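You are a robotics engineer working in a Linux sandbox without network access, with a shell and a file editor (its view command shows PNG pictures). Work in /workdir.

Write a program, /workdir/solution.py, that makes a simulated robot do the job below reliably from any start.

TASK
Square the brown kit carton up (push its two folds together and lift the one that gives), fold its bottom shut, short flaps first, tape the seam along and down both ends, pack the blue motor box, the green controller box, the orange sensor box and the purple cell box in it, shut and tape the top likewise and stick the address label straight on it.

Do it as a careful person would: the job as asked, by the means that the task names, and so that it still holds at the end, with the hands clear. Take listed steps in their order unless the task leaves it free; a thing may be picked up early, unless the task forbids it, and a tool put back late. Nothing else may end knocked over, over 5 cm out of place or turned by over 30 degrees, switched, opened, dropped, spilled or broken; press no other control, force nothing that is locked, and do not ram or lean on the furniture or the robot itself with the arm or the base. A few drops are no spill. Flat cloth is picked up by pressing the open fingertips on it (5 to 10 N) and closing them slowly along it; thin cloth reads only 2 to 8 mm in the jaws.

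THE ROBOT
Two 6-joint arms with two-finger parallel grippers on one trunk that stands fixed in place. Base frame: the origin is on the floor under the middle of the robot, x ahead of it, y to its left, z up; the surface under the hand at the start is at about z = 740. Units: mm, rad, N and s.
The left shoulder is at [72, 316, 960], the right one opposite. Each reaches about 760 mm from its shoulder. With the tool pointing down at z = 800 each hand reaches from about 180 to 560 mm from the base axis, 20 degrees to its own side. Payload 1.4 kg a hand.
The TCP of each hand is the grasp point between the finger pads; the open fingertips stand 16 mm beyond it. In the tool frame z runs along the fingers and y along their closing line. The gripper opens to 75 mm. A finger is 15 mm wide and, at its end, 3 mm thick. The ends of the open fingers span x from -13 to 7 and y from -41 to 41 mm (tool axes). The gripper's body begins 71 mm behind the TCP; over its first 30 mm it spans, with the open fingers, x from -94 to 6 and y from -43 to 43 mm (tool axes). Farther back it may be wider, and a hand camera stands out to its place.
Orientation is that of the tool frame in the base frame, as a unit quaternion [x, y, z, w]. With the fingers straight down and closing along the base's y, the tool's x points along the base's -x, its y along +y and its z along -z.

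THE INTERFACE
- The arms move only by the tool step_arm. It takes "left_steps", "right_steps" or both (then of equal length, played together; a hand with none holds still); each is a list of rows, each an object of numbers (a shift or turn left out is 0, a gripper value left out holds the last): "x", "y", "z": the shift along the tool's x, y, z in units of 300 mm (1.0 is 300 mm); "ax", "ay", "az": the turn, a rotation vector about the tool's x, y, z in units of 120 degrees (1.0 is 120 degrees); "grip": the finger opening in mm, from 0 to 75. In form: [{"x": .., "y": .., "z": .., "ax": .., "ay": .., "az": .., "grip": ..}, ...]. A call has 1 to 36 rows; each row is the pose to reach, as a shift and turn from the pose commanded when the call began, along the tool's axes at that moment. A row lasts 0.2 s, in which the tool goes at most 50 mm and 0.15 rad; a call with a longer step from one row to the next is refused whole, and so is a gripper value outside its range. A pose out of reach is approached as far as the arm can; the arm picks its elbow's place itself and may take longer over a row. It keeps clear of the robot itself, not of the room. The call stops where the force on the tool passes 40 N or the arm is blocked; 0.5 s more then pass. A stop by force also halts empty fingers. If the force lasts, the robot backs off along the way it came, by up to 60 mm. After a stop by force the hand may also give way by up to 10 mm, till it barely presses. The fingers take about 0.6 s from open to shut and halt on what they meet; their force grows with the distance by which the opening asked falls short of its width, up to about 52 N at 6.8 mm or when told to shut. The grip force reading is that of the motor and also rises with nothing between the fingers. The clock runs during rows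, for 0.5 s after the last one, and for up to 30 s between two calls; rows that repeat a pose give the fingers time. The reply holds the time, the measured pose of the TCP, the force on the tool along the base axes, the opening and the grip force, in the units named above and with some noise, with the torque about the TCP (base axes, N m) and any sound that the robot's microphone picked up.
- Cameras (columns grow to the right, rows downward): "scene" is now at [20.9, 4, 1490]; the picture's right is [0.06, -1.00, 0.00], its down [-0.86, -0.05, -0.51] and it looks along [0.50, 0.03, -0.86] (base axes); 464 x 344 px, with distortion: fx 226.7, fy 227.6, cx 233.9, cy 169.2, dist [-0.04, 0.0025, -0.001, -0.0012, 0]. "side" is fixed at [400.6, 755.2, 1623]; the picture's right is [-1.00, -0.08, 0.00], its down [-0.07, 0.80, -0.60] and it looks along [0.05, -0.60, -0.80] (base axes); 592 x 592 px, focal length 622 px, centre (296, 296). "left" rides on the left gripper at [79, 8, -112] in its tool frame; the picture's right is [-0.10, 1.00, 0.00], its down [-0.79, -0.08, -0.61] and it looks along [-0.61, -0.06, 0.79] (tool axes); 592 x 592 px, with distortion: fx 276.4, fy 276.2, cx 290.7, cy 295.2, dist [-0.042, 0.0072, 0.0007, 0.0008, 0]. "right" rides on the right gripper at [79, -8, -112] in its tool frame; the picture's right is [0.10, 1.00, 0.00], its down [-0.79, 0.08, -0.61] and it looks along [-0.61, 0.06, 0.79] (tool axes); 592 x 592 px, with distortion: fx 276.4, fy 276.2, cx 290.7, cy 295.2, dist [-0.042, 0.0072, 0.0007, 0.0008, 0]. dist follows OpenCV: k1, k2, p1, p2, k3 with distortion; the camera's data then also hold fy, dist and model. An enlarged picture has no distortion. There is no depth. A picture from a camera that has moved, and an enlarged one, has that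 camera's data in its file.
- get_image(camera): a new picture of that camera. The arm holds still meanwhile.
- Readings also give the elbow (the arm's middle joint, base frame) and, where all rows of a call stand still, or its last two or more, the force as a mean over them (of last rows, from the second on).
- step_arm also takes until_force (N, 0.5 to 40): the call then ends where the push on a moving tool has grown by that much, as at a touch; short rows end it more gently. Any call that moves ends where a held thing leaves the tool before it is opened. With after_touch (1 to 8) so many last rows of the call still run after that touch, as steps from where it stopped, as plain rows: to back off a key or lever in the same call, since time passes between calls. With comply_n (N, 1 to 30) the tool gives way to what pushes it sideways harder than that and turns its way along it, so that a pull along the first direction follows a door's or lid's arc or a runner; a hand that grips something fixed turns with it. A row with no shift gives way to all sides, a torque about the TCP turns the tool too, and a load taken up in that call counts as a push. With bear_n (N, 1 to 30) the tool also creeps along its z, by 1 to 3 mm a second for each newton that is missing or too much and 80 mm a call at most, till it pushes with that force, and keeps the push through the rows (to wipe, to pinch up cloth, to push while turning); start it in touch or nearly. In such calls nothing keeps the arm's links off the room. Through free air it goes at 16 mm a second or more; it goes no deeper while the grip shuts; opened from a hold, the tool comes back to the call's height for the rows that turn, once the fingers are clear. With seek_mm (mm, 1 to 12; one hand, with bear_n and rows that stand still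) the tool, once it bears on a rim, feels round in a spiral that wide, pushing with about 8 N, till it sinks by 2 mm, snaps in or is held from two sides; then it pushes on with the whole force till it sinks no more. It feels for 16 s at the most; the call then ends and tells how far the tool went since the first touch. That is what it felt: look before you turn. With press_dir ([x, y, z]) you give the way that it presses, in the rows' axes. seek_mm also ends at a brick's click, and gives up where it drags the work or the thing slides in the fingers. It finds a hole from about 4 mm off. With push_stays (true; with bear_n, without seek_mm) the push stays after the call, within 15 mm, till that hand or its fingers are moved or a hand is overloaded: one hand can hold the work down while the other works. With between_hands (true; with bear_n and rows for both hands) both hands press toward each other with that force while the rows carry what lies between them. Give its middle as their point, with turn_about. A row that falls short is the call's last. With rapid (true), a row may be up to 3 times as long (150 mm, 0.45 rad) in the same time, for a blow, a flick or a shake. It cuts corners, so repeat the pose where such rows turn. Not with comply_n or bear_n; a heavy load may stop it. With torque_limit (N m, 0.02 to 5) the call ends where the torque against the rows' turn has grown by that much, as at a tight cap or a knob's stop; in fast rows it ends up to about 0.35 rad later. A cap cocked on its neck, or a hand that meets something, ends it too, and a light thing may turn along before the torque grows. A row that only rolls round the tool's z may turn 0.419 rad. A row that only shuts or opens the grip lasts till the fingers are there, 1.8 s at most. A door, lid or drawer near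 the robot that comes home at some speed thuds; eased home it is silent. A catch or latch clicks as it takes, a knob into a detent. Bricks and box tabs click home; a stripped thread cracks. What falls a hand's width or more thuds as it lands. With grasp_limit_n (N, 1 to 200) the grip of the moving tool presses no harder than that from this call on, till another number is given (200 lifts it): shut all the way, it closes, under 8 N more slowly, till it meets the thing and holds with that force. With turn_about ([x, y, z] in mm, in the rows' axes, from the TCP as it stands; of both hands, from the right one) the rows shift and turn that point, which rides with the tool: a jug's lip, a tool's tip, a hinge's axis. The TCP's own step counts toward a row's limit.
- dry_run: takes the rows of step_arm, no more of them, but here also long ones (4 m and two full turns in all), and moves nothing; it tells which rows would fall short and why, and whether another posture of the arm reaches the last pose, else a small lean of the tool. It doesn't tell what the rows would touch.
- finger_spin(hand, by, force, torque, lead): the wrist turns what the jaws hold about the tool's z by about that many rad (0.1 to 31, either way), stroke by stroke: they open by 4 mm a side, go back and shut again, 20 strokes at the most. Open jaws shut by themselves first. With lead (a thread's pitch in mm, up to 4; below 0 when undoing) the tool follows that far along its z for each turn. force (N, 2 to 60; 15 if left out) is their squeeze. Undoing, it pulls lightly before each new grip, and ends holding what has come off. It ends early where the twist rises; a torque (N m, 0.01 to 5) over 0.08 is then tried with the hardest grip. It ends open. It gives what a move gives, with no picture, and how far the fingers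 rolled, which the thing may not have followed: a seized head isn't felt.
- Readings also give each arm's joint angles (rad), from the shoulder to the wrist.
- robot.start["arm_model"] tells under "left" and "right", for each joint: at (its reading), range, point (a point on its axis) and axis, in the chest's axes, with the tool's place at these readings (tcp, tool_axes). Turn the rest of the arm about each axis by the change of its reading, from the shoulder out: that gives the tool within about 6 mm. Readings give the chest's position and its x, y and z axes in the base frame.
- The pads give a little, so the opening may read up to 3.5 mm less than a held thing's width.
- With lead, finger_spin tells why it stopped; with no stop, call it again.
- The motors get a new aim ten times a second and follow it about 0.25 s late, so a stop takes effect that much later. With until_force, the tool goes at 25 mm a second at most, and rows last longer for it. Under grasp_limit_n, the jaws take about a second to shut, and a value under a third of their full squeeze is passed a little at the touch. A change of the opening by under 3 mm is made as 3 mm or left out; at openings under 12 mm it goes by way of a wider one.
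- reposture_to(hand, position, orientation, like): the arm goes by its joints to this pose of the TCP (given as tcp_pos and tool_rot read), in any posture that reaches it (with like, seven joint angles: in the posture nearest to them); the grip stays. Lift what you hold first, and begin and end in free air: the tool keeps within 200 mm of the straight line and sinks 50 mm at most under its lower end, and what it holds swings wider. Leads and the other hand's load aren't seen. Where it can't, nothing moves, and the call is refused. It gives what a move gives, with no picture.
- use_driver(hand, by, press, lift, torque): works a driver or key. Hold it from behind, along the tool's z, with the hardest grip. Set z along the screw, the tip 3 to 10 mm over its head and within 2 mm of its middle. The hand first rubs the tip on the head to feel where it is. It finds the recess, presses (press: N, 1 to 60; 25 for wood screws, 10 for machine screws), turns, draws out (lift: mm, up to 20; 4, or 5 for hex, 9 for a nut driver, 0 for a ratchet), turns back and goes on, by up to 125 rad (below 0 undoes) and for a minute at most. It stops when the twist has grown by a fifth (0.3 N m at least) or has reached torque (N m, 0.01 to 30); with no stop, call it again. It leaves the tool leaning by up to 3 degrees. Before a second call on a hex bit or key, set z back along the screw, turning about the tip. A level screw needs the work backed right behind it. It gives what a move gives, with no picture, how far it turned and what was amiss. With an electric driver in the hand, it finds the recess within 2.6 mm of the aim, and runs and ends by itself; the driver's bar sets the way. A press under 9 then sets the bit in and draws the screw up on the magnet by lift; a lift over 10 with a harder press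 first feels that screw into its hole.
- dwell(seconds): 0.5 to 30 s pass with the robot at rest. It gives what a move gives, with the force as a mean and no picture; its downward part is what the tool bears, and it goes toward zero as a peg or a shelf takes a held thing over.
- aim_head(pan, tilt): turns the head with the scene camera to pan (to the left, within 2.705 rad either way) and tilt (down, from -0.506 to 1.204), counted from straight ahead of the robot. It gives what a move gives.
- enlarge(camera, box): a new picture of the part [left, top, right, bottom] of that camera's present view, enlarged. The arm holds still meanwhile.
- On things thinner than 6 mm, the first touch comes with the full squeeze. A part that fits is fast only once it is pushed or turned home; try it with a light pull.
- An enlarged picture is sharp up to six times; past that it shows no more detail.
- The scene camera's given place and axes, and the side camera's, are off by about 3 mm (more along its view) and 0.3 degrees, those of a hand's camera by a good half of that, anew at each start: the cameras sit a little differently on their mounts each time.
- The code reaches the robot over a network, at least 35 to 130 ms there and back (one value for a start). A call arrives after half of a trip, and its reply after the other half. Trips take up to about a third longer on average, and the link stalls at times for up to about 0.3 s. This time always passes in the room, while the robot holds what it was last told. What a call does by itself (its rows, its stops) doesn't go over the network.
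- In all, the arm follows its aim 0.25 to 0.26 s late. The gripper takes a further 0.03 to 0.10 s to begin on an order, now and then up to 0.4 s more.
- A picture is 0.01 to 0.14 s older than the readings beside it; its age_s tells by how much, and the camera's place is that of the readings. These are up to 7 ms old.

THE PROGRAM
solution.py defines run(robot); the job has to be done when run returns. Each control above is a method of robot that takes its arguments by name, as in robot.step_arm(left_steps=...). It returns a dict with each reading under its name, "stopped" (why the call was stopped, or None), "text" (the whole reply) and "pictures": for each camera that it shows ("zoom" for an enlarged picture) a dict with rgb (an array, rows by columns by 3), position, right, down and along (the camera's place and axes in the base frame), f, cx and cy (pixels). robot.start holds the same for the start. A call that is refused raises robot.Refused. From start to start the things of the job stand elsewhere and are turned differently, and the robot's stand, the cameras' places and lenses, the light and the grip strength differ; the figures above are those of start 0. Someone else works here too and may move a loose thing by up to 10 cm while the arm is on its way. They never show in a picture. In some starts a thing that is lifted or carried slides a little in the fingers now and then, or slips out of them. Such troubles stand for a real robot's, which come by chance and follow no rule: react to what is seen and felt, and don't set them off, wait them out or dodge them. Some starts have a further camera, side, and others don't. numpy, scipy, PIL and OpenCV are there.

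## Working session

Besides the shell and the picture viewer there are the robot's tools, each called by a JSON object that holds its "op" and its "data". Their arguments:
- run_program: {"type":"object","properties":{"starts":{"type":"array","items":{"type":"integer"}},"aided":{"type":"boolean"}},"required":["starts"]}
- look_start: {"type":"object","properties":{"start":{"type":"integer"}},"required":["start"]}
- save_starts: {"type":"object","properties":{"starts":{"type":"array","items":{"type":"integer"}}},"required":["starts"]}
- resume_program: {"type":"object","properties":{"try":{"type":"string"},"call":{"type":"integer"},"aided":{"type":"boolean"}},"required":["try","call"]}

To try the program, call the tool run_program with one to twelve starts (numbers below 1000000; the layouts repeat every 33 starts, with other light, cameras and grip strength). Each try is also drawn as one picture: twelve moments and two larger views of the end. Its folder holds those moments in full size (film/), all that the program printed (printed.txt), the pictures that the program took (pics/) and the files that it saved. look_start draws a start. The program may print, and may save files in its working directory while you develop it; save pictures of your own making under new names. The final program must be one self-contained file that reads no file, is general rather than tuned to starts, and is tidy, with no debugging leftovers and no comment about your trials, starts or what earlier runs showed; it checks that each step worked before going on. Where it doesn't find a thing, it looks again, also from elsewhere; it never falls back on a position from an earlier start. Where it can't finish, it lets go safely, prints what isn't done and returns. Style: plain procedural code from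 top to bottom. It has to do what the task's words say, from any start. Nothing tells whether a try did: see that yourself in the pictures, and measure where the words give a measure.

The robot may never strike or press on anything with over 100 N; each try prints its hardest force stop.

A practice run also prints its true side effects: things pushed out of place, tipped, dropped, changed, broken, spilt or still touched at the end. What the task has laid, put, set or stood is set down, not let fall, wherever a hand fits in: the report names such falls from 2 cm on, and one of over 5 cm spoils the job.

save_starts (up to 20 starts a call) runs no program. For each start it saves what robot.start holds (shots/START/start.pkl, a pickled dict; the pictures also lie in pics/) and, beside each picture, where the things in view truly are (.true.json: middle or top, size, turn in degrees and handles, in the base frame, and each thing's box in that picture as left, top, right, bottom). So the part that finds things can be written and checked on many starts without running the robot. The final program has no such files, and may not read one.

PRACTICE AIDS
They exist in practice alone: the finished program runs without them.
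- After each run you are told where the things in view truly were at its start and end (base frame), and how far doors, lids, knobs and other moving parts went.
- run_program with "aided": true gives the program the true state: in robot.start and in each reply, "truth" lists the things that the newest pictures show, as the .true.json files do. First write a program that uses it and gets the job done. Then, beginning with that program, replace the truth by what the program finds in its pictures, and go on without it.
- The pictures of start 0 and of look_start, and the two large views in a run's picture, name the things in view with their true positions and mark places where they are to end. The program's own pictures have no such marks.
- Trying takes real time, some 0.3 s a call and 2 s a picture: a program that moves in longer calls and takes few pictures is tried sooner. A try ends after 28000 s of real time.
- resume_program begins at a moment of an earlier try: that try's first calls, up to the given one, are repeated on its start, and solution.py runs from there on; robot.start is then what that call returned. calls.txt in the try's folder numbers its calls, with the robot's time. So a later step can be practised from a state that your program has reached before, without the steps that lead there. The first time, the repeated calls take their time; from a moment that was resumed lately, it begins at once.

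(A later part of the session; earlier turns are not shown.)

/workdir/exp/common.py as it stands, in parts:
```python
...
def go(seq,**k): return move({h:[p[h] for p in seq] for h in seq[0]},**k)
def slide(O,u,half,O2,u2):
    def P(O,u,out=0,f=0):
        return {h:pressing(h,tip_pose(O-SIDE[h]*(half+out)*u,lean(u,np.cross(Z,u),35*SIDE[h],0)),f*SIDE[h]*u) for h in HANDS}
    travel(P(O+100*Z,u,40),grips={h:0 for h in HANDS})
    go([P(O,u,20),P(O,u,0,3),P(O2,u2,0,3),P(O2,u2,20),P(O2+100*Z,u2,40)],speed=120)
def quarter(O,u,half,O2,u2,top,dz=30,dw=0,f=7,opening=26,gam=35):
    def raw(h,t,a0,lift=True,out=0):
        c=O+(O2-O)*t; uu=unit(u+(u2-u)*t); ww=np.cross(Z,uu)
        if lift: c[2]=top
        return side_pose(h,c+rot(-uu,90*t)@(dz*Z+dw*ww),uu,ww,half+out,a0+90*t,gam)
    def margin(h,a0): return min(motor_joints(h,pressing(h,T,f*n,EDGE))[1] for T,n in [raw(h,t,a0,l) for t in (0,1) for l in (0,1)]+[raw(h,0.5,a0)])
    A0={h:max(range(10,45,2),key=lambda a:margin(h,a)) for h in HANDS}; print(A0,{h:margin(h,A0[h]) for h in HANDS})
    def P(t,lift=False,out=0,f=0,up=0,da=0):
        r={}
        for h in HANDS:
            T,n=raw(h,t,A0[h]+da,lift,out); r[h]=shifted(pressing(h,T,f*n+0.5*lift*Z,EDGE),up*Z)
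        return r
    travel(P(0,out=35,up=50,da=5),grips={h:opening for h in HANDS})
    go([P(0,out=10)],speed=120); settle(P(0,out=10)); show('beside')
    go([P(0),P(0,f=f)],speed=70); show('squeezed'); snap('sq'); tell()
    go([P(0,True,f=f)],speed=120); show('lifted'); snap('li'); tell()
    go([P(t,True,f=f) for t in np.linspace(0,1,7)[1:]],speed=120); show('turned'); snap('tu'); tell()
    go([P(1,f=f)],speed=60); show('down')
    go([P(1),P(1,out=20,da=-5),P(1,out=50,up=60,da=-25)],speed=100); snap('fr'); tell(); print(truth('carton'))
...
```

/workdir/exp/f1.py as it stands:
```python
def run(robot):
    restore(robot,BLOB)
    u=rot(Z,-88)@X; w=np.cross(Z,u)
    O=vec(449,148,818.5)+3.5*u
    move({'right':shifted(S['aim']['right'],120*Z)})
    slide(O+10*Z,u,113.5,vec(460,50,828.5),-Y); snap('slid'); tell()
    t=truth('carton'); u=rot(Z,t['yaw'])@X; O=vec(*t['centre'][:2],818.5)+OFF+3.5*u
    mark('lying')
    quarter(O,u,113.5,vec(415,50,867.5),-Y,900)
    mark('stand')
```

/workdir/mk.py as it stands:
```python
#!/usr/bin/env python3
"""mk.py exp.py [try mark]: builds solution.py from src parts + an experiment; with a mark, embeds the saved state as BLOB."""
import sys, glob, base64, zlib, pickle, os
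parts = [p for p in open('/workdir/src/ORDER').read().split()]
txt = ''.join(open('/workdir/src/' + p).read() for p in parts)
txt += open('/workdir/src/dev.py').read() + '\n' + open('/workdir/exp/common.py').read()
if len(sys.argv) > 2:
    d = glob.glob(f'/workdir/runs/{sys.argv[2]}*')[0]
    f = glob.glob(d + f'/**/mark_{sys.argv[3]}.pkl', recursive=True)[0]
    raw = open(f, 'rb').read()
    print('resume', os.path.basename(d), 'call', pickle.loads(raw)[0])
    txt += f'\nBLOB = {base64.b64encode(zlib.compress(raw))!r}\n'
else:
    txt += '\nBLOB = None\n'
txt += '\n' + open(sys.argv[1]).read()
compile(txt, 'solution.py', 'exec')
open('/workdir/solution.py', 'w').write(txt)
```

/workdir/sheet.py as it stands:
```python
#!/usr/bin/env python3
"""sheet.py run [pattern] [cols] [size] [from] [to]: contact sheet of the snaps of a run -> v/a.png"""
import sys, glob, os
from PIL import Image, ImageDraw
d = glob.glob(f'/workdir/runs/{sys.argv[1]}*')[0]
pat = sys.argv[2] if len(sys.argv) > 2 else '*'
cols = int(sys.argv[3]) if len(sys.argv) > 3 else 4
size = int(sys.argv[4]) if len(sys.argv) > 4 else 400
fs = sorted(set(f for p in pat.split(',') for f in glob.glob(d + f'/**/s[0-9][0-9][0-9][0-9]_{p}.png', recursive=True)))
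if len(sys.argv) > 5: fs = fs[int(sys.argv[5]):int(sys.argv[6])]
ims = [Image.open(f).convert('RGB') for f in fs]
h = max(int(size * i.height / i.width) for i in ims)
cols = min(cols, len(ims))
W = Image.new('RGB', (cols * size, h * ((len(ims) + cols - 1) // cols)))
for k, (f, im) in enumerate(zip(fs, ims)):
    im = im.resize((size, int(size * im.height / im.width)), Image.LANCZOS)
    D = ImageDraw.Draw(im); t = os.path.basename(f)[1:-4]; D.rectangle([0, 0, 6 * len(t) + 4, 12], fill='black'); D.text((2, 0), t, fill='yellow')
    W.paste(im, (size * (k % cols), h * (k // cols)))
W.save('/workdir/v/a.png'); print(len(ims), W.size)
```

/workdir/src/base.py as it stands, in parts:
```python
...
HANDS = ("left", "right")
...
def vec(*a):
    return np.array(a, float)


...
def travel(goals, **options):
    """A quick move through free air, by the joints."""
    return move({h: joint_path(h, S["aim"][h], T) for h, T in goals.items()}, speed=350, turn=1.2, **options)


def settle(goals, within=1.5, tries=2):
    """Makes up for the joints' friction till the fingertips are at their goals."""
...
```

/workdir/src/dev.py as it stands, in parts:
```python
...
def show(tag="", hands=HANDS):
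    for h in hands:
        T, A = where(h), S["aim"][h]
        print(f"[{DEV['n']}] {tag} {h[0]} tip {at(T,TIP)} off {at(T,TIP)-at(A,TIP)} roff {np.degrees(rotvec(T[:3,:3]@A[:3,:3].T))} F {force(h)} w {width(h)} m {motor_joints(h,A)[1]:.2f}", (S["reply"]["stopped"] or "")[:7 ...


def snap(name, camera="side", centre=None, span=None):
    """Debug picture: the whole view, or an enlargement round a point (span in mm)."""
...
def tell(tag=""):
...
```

```bash
cd /workdir && cat runs/029_start45/out.txt; ./sheet.py 029 '*' 3 440
```

```text
[84]  carton ([453.0, 82.0, 742.0], -90.0, 0) bw=109.3 ltf=1.2 lw=70.7 rw=70.7
== mark lying call 84 t 103.9
{'left': 20, 'right': 20} {'left': np.float64(0.14356757635020267), 'right': np.float64(0.18608317108246086)}
[88] beside l tip [462.  212.5 846.1] off [-0.9  0.1  1.8] roff [ 0.2 -0.1 -0.1] F [-1.3  1.  -1.2] w 26.0 m 0.16 
[88] beside r tip [471.8 -48.2 876. ] off [13.9 -0.1 44.6] roff [ 4.  -7.4 -1.1] F [-2.1 -3.7  7.4] w 26.5 m 0.13 
[89] squeezed l tip [462.  207.5 845. ] off [17.1 27.9 -4.6] roff [ 2.2 -0.4  6.9] F [-3.1  7.3  2.9] w 26.0 m 0.15 
[89] squeezed r tip [472.9 -38.2 879.1] off [ 28.4 -27.9  20. ] roff [ 1.3 -4.2 -7.7] F [-0.1 -7.5  1.6] w 26.5 m 0.19 
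[90]  carton ([462.0, 105.0, 742.0], -82.0, 0) bw=102.3 ltf=1.2 lw=77.7 rw=77.7
[91] lifted l tip [447.6 181.1 926.2] off [ 1.4  1.8 -8. ] roff [0.8 0.7 0.9] F [ 0.4 -0.9 -2.4] w 26.0 m 0.41 
[91] lifted r tip [447.4 -12.7 943. ] off [ 3.  -2.6 -2. ] roff [-0.3 -0.2 -0.9] F [0.6 0.1 1.5] w 26.0 m 0.34 
[92]  carton ([451.0, 80.0, 742.0], -92.0, 0) bw=92.6 ltf=1.2 lw=87.4 rw=87.4
[93] turned l tip [442.1 146.4 911.7] off [-0.4 -0.2  2.9] roff [-0.1 -0.9  0. ] F [-4.  -0.3 -0.4] w 26.0 m 0.14 
[93] turned r tip [439.  -44.1 911.3] off [-2.   0.7  0.8] roff [-0.4 -0.3 -0. ] F [-5.9 -1.1 -1.2] w 26.0 m 0.18 
[94]  carton ([451.0, 80.0, 742.0], -92.0, 0) bw=92.8 ltf=1.2 lw=87.2 rw=87.2
[95] down l tip [445.5 139.8 905. ] off [ 3.1 -7.5 30.9] roff [-4.2 -1.5  1.1] F [-4.   0.6  7.5] w 25.8 m 0.25 
[95] down r tip [440.9 -41.2 897.8] off [-0.3  4.3 22.1] roff [ 2.1 -0.8 -0.2] F [-0.8 -0.9  3.6] w 25.8 m 0.25 
[97]  carton ([451.0, 80.0, 742.0], -92.0, 0) bw=92.0 ltf=1.2 lw=88.0 rw=88.0
{'name': 'brown kit carton', 'centre': [451.0, 80.0, 742.0], 'size': [220.0, 101.0, 4.0], 'yaw': -92.0, 'tilt': 0, 'foot_top_z': [740.0, 743.0]}
== mark stand call 97 t 121.0
5 (1320, 880)
```

View /workdir/v/a.png

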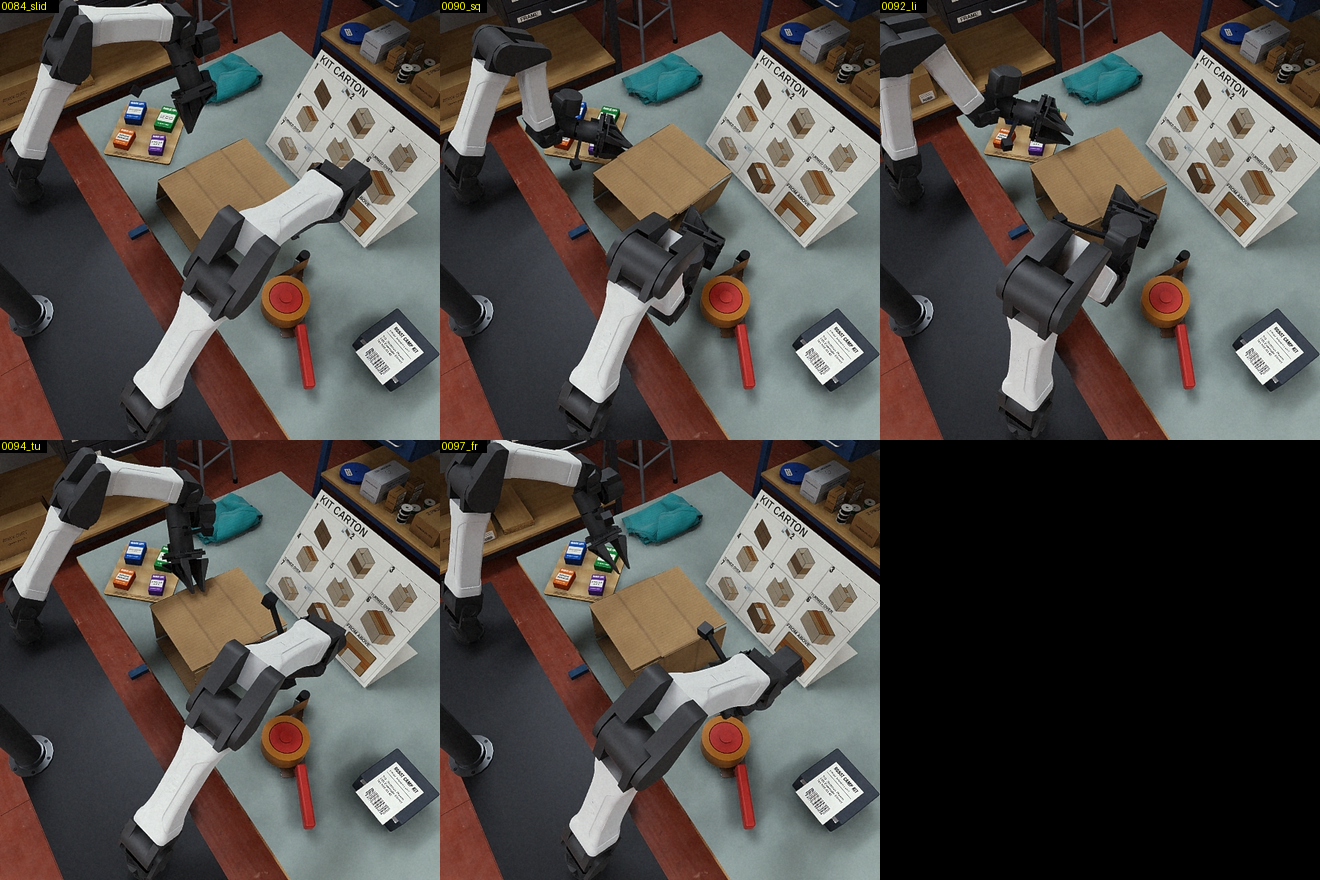

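```bash
cd /workdir && ls runs/029_start45/film; cat runs/029_start45/calls.txt | tail -22 | cut -c1-150; grep -E '^#8[0-3] ' runs/029_start45/log.txt | cut -c1-700
```

```text
00_95s.png
01_95s.png
02_104s.png
03_104s.png
04_104s.png
05_110s.png
06_110s.png
07_117s.png
08_117s.png
09_117s.png
10_121s.png
11_121s.png
76 92.6 s step_arm
77 94.8 s step_arm
78 94.9 s enlarge
79 95.0 s enlarge
80 96.3 s step_arm
81 98.7 s step_arm
82 99.6 s step_arm
83 103.9 s step_arm
84 104.0 s get_image
85 107.0 s step_arm
86 108.2 s step_arm
87 109.1 s step_arm
88 109.9 s step_arm
89 111.7 s step_arm
90 111.8 s get_image
91 113.5 s step_arm
92 113.6 s get_image
93 117.0 s step_arm
94 117.1 s get_image
95 118.7 s step_arm
96 121.0 s step_arm
97 121.1 s get_image
#80 step_arm {'right_steps': 3} real 6.2 stopped=None | t: 96.3 | left_tcp_pos: [227.5, 448.3, 960.4] | left_tool_rot: [0.024, 0.999, 0.024, 0.004] | left_wrist_force: [0.6, 0.2, 0.6] | left_torque: [0.0, 0.03, -0.01] | left_width: 0.0 | left_finger_force: 37.5 | left_joint angles: [-0.581, -0.087, 0.0, 1.986, 1.208, 1.607, -0.632] | right_tcp_pos: [416.0, -326.5, 935.9] | right_tool_rot: [0.848, 0.514, 0.089, -0.09] | right_wrist_force: [-1.2, 1.3, -2.0] | right_torque: [-0.05, -0.04, -0.03] | right_width: 49.9 | right_finger_force: 0.0 | right_joint angles: [-0.311, 0.297, 0.0, 1.723, 1.143, 1.318, 1.737] | right joints allow a turn about the tool's z of: [0.175, -4.014]
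#81 step_arm {'left_steps': 9, 'right_steps': 9, 'rapid': True} real 13.7 stopped=None | t: 98.7 | left_tcp_pos: [437.4, 308.4, 938.1] | left_tool_rot: [0.019, 0.96, -0.277, 0.031] | left_wrist_force: [-2.5, 0.1, -1.1] | left_torque: [0.04, -0.01, -0.03] | left_width: 0.0 | left_finger_force: 37.8 | left_joint angles: [-0.229, 0.646, 0.0, 1.227, 1.356, 1.012, -0.293] | right_tcp_pos: [457.5, -59.3, 942.9] | right_tool_rot: [0.085, 0.958, 0.27, -0.036] | right_wrist_force: [-5.8, -0.5, -1.5] | right_torque: [-0.03, 0.0, -0.01] | right_width: 0.0 | right_finger_force: 28.3 | right_joint angles: [0.319, 0.77, 0.0, 1.03, 1.175, 1.042, 0.543] | left joints allow a turn about the tool's z of: [1.7
#82 step_arm {'left_steps': 1, 'right_steps': 1, 'rapid': True} real 16.3 stopped=None | t: 99.6 | left_tcp_pos: [437.4, 308.4, 938.1] | left_tool_rot: [0.019, 0.96, -0.277, 0.031] | left_wrist_force: [-1.6, -0.3, -0.5] | left_torque: [0.04, -0.04, -0.02] | left_width: 0.0 | left_finger_force: 37.2 | left_joint angles: [-0.229, 0.646, 0.0, 1.227, 1.356, 1.012, -0.293] | right_tcp_pos: [453.8, -28.5, 938.9] | right_tool_rot: [-0.019, 0.956, 0.292, -0.025] | right_wrist_force: [-5.9, -1.9, -2.0] | right_torque: [-0.07, -0.06, -0.06] | right_width: 0.0 | right_finger_force: 28.3 | right_joint angles: [0.386, 0.843, 0.0, 0.92, 1.194, 1.002, 0.401] | left joints allow a turn about the tool's z of
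#83 step_arm {'left_steps': 18, 'right_steps': 18} real 33.4 stopped=None | t: 103.9 | left_tcp_pos: [453.0, 208.0, 932.5] | left_tool_rot: [0.031, 0.957, -0.287, 0.023] | left_wrist_force: [-1.4, -0.2, -1.7] | left_torque: [0.01, 0.01, 0.02] | left_width: 0.0 | left_finger_force: 37.5 | left_joint angles: [0.005, 0.644, 0.0, 1.258, 1.203, 0.986, -0.049] | right_tcp_pos: [456.4, -118.6, 934.2] | right_tool_rot: [-0.003, 0.956, 0.294, -0.027] | right_wrist_force: [-3.0, -0.1, -2.2] | right_torque: [-0.04, -0.08, -0.03] | right_width: 0.0 | right_finger_force: 28.5 | right_joint angles: [0.195, 0.754, 0.0, 1.093, 1.227, 0.976, 0.211] | left joints allow a turn about the tool's z of: [2.094, -2
```

View /workdir/runs/029_start45/film.png

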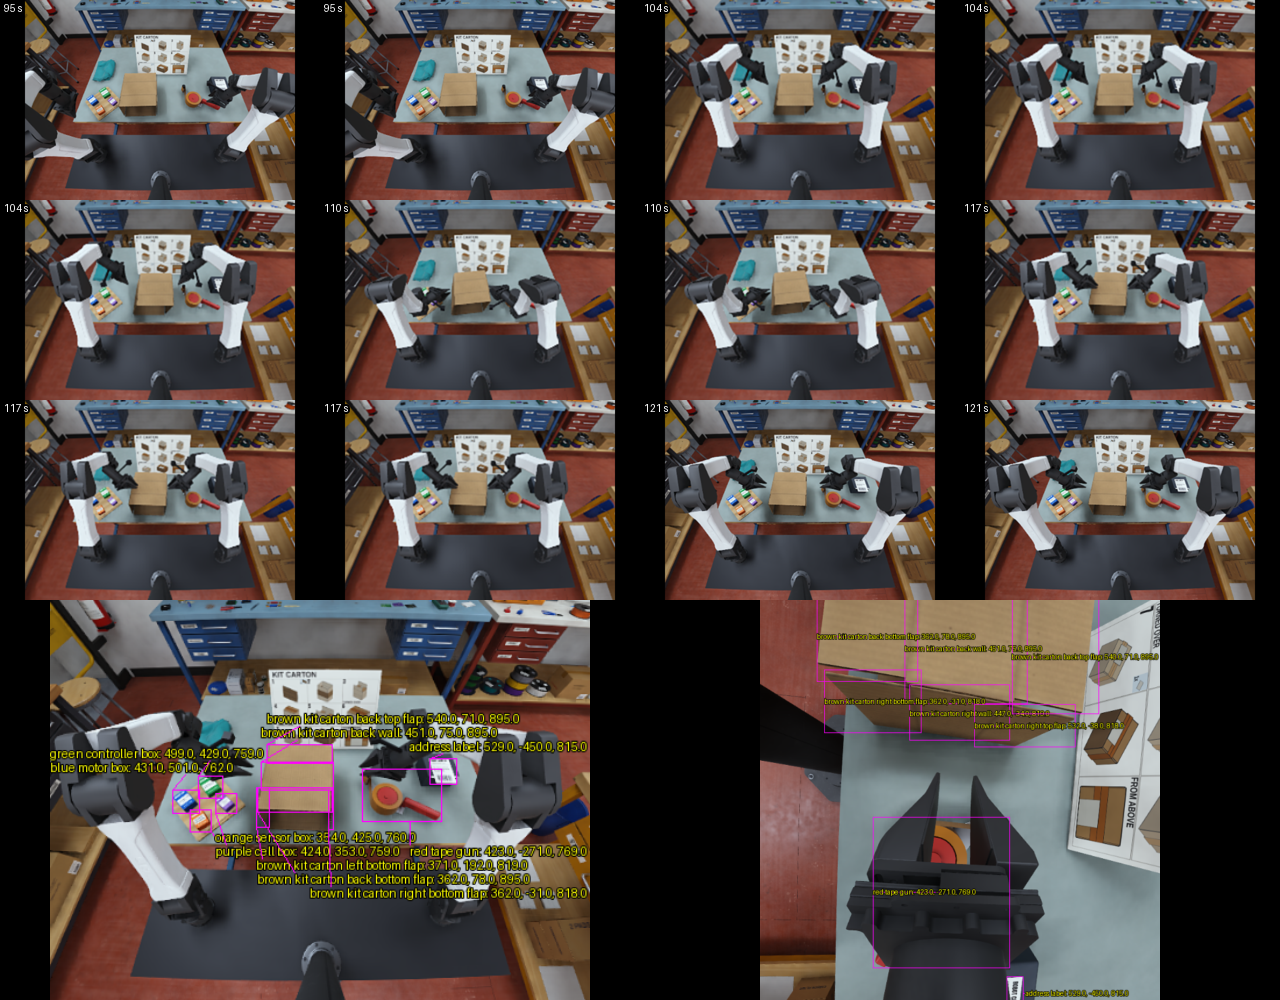

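```bash
cd /workdir && python3 - <<'E'
t=open('exp/common.py').read()
t=t.replace("def quarter(O,u,half,O2,u2,top,dz=30,dw=0,f=7,opening=26,gam=35):","def quarter(O,u,half,O2,u2,top,dz=34,dw=0,f=7,opening=50,gam=35):")
t=t.replace("""    travel(P(0,out=35,up=50,da=5),grips={h:opening for h in HANDS})
    go([P(0,out=10)],speed=120); settle(P(0,out=10)); show('beside')""","""    travel(P(0,out=60,up=50,da=5),grips={h:opening for h in HANDS})
    go([P(0,out=45),P(0,out=15)],speed=120); settle(P(0,out=15)); show('beside')""")
t=t.replace("""    travel(P(O+100*Z,u,40),grips={h:0 for h in HANDS})
    go([P(O,u,20),P(O,u,0,3),P(O2,u2,0,3),P(O2,u2,20),P(O2+100*Z,u2,40)],speed=120)""","""    travel(P(O+130*Z,u,50),grips={h:0 for h in HANDS})
    go([P(O,u,25),P(O,u,0,3)],speed=120); snap('s1'); tell(); show('s1')
    go([P(O2+3*Z,u2,0,3)],speed=120); snap('s2'); tell(); show('s2')
    go([P(O2,u2,25),P(O2+130*Z,u2,50)],speed=150)""")
open('exp/common.py','w').write(t)
t=open('exp/f1.py').read()
t=t.replace("slide(O+10*Z,u,113.5,vec(460,50,828.5),-Y)","slide(O-35*Z,u,113.5,vec(460,50,783.5),-Y)")
open('exp/f1.py','w').write(t)
E
./mk.py exp/f1.py 022_start45 rest
```

```text
resume 022_start45 call 79
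```

{"op": "resume_program", "data": {"try": "022_start45", "call": 79, "aided": true}}

```text
start 45: the program ran to its end; ended at 123 s after 22 calls; force stops 0; side effects: none; picture: runs/030_start45/film.png
truly, at the start (base frame, mm): brown kit carton middle [479.0, 34.0, 742.0], turned -90.0 degrees; blue motor box middle [431.0, 501.0, 762.0], turned -42.0 degrees; brown kit carton inside top [435.0, 34.0, 818.0], turned -90.0 degrees; green controller box middle [499.0, 429.0, 759.0], turned -49.0 degrees; orange sensor box middle [354.0, 425.0, 760.0], turned -51.0 degrees; purple cell box middle [424.0, 353.0, 759.0], turned -40.0 degrees; address label middle [529.0, -450.0, 815.0], turned -90.0 degrees; red tape gun middle [476.0, -295.0, 769.0], turned 0.0 degrees; label feeder middle [555.0, -450.0, 777.0], turned -90.0 degrees; brown kit carton right bottom flap middle [394.0, -151.0, 744.0], turned to -0.0 degrees (shut 90.0, open 0.0); order board middle [425.0, 425.0, 744.0], turned -45.0 degrees; brown kit carton back bottom flap middle [390.0, -116.0, 751.0], turned to 0.0 degrees (shut 90.0, open 0.0); brown kit carton right wall middle [479.0, -151.0, 744.0], turned to 2.0 degrees (shut 90.0, open 0.0); brown kit carton back wall middle [479.0, -116.0, 751.0], turned to 178.0 degrees (shut 90.0, open 0.0); brown kit carton back top flap middle [568.0, -116.0, 751.0], turned to 0.0 degrees (shut 90.0, open 0.0)
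truly, at the end (base frame, mm): brown kit carton middle [454.0, 61.0, 742.0], turned -90.0 degrees; blue motor box middle [431.0, 501.0, 762.0], turned -42.0 degrees; green controller box middle [499.0, 429.0, 759.0], turned -49.0 degrees; orange sensor box middle [354.0, 425.0, 760.0], turned -51.0 degrees; purple cell box middle [424.0, 353.0, 759.0], turned -40.0 degrees; address label middle [529.0, -450.0, 815.0], turned -90.0 degrees; brown kit carton back wall middle [454.0, -22.0, 871.0], turned to 123.6 degrees (shut 90.0, open 0.0); brown kit carton right wall middle [455.0, -92.0, 805.0], turned to 56.4 degrees (shut 90.0, open 0.0); brown kit carton back bottom flap middle [366.0, -22.0, 871.0], turned to 0.0 degrees (shut 90.0, open 0.0); brown kit carton right bottom flap middle [370.0, -93.0, 805.0], turned to -0.0 degrees (shut 90.0, open 0.0); brown kit carton back top flap middle [543.0, -21.0, 871.0], turned to 0.0 degrees (shut 90.0, open 0.0); brown kit carton left wall middle [453.0, 131.0, 807.0], turned to 56.4 degrees (shut 90.0, open 0.0); brown kit carton right top flap middle [540.0, -90.0, 805.0], turned to 1.0 degrees (shut 90.0, open 0.0); brown kit carton left bottom flap middle [368.0, 131.0, 807.0], turned to 0.0 degrees (shut 90.0, open 0.0); brown kit carton left top flap middle [538.0, 131.0, 807.0], turned to 1.2 degrees (shut 90.0, open 0.0); red tape gun middle [423.0, -271.0, 769.0], turned 60.0 degrees
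truly, parts that move: brown kit carton right bottom flap turns from 90 (shut) to 0 (open) degrees: -0 at the start, -0 to -0 on the way, -0 at the end; brown kit carton back bottom flap turns from 90 (shut) to 0 (open) degrees: 0 at the start, 0 to 0 on the way, 0 at the end; brown kit carton right wall turns from 90 (shut) to 0 (open) degrees: 2 at the start, 2 to 89.4 on the way, 56.4 at the end; brown kit carton back wall turns from 90 (shut) to 0 (open) degrees: 178 at the start, 90.6 to 178 on the way, 123.6 at the end; brown kit carton back top flap turns from 90 (shut) to 0 (open) degrees: 0 at the start, 0 to 0 on the way, 0 at the end; brown kit carton left bottom flap turns from 90 (shut) to 0 (open) degrees: 0 at the start, 0 to 0 on the way, 0 at the end; brown kit carton left wall turns from 90 (shut) to 0 (open) degrees: 87.2 at the start, 56.4 to 89.4 on the way, 56.4 at the end; brown kit carton left top flap turns from 90 (shut) to 0 (open) degrees: 1.2 at the start, 1.2 to 1.2 on the way, 1.2 at the end
```

```bash
cd /workdir && cat runs/030_start45/out.txt; ./sheet.py 030 '*' 4 380
```

```text
[84]  carton ([445.0, 144.0, 742.0], -88.0, 0) bw=92.9 ltf=1.2 lw=87.1 rw=87.1
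[84] s1 l tip [445.5 258.4 786.2] off [ 2.2 13.7 -2.2] roff [ 1.5 -0.7  0.5] F [4.3 6.1 0.3] w 0.0 m 0.71 
[84] s1 r tip [453.8  33.4 789.8] off [  1.9 -12.8  -1.8] roff [-1.6  0.6 -1. ] F [-7.  -6.6  1.5] w 0.0 m 0.34 
[86]  carton ([453.0, 58.0, 742.0], -90.0, 0) bw=101.1 ltf=1.2 lw=78.9 rw=78.9
[86] s2 l tip [459.4 165.4 789.8] off [ 0.8 15.  -2.1] roff [ 2.3 -0.1  0.6] F [-0.6  2.9  0.6] w 0.0 m 0.70 
[86] s2 r tip [458.4 -58.9 785.4] off [-0.9 -9.3 -7.8] roff [-2.2  0.2 -1. ] F [ 4.8 -0.1 -1.7] w 0.0 m 0.50 
[88]  carton ([453.0, 58.0, 742.0], -90.0, 0) bw=101.1 ltf=1.2 lw=78.9 rw=78.9
== mark lying call 88 t 106.1
{'left': 20, 'right': 20} {'left': np.float64(0.1185118182499949), 'right': np.float64(0.16994592863480995)}
[92] beside l tip [462.1 194.  850.8] off [1.2 0.9 1.8] roff [ 0.2 -0.3 -0.3] F [ 0.8 -0.2  0.9] w 49.9 m 0.13 
[92] beside r tip [462.6 -76.6 851.5] off [ 2.8 -1.4 -1.2] roff [-0.2 -0.1 -0.3] F [ 0.7 -0.8 -1. ] w 49.9 m 0.20 
[93] squeezed l tip [460.4 177.4 851.9] off [15.4 21.7 -2.5] roff [ 1.7 -0.5  5.7] F [ 0.1  6.7 -1.5] w 49.9 m 0.12 
[93] squeezed r tip [460.8 -60.  854.2] off [ 16.1 -25.   -7.1] roff [-1.8  0.6 -6.3] F [ 1.6 -5.6  0.3] w 49.9 m 0.19 
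[94]  carton ([455.0, 57.0, 742.0], -89.0, 0) bw=90.6 ltf=1.2 lw=89.4 rtf=1.0 rw=89.4
[95] lifted l tip [446.9 156.7 935.1] off [ 0.8  1.3 -4.1] roff [0.6 0.3 0.8] F [-0.4 -0.5 -1.2] w 49.9 m 0.40 
[95] lifted r tip [446.  -36.5 945.7] off [ 1.1 -1.9 -1.4] roff [-0.4  0.1 -0.6] F [-0.1  1.5  1.9] w 49.9 m 0.37 
[96]  carton ([454.0, 58.0, 742.0], -89.0, 0) bw=92.7 ltf=1.2 lw=87.3 rtf=1.0 rw=87.3
[97] turned l tip [446.9 147.2 910.8] off [0.4 0.9 2. ] roff [-0.2 -0.8  0.1] F [-3.4 -0.9 -0.6] w 49.9 m 0.13 
[97] turned r tip [443.9 -44.5 911.8] off [-0.9  0.1  1.3] roff [-0.4 -0.4  0.2] F [0.9 0.6 0.2] w 49.9 m 0.17 
[98]  carton ([454.0, 58.0, 742.0], -89.0, 0) bw=92.7 ltf=1.2 lw=87.3 rw=87.3
[99] down l tip [446.8 145.3 881.1] off [ 0.5 -1.8  7. ] roff [-1.4 -0.3  0.1] F [1.1 0.  0.6] w 49.9 m 0.23 
[99] down r tip [447.9 -40.9 890.3] off [ 2.8  4.4 14.6] roff [ 2.4 -1.1 -0.1] F [-0.3 -0.8  1.5] w 49.9 m 0.25 
[101]  carton ([454.0, 61.0, 742.0], -90.0, 0) bw=123.6 ltf=1.2 lw=56.4 rw=56.4
{'name': 'brown kit carton', 'centre': [454.0, 61.0, 742.0], 'size': [220.0, 101.0, 4.0], 'yaw': -90.0, 'tilt': 0, 'foot_top_z': [740.0, 743.0]}
== mark stand call 101 t 123.2
7 (1520, 760)
```

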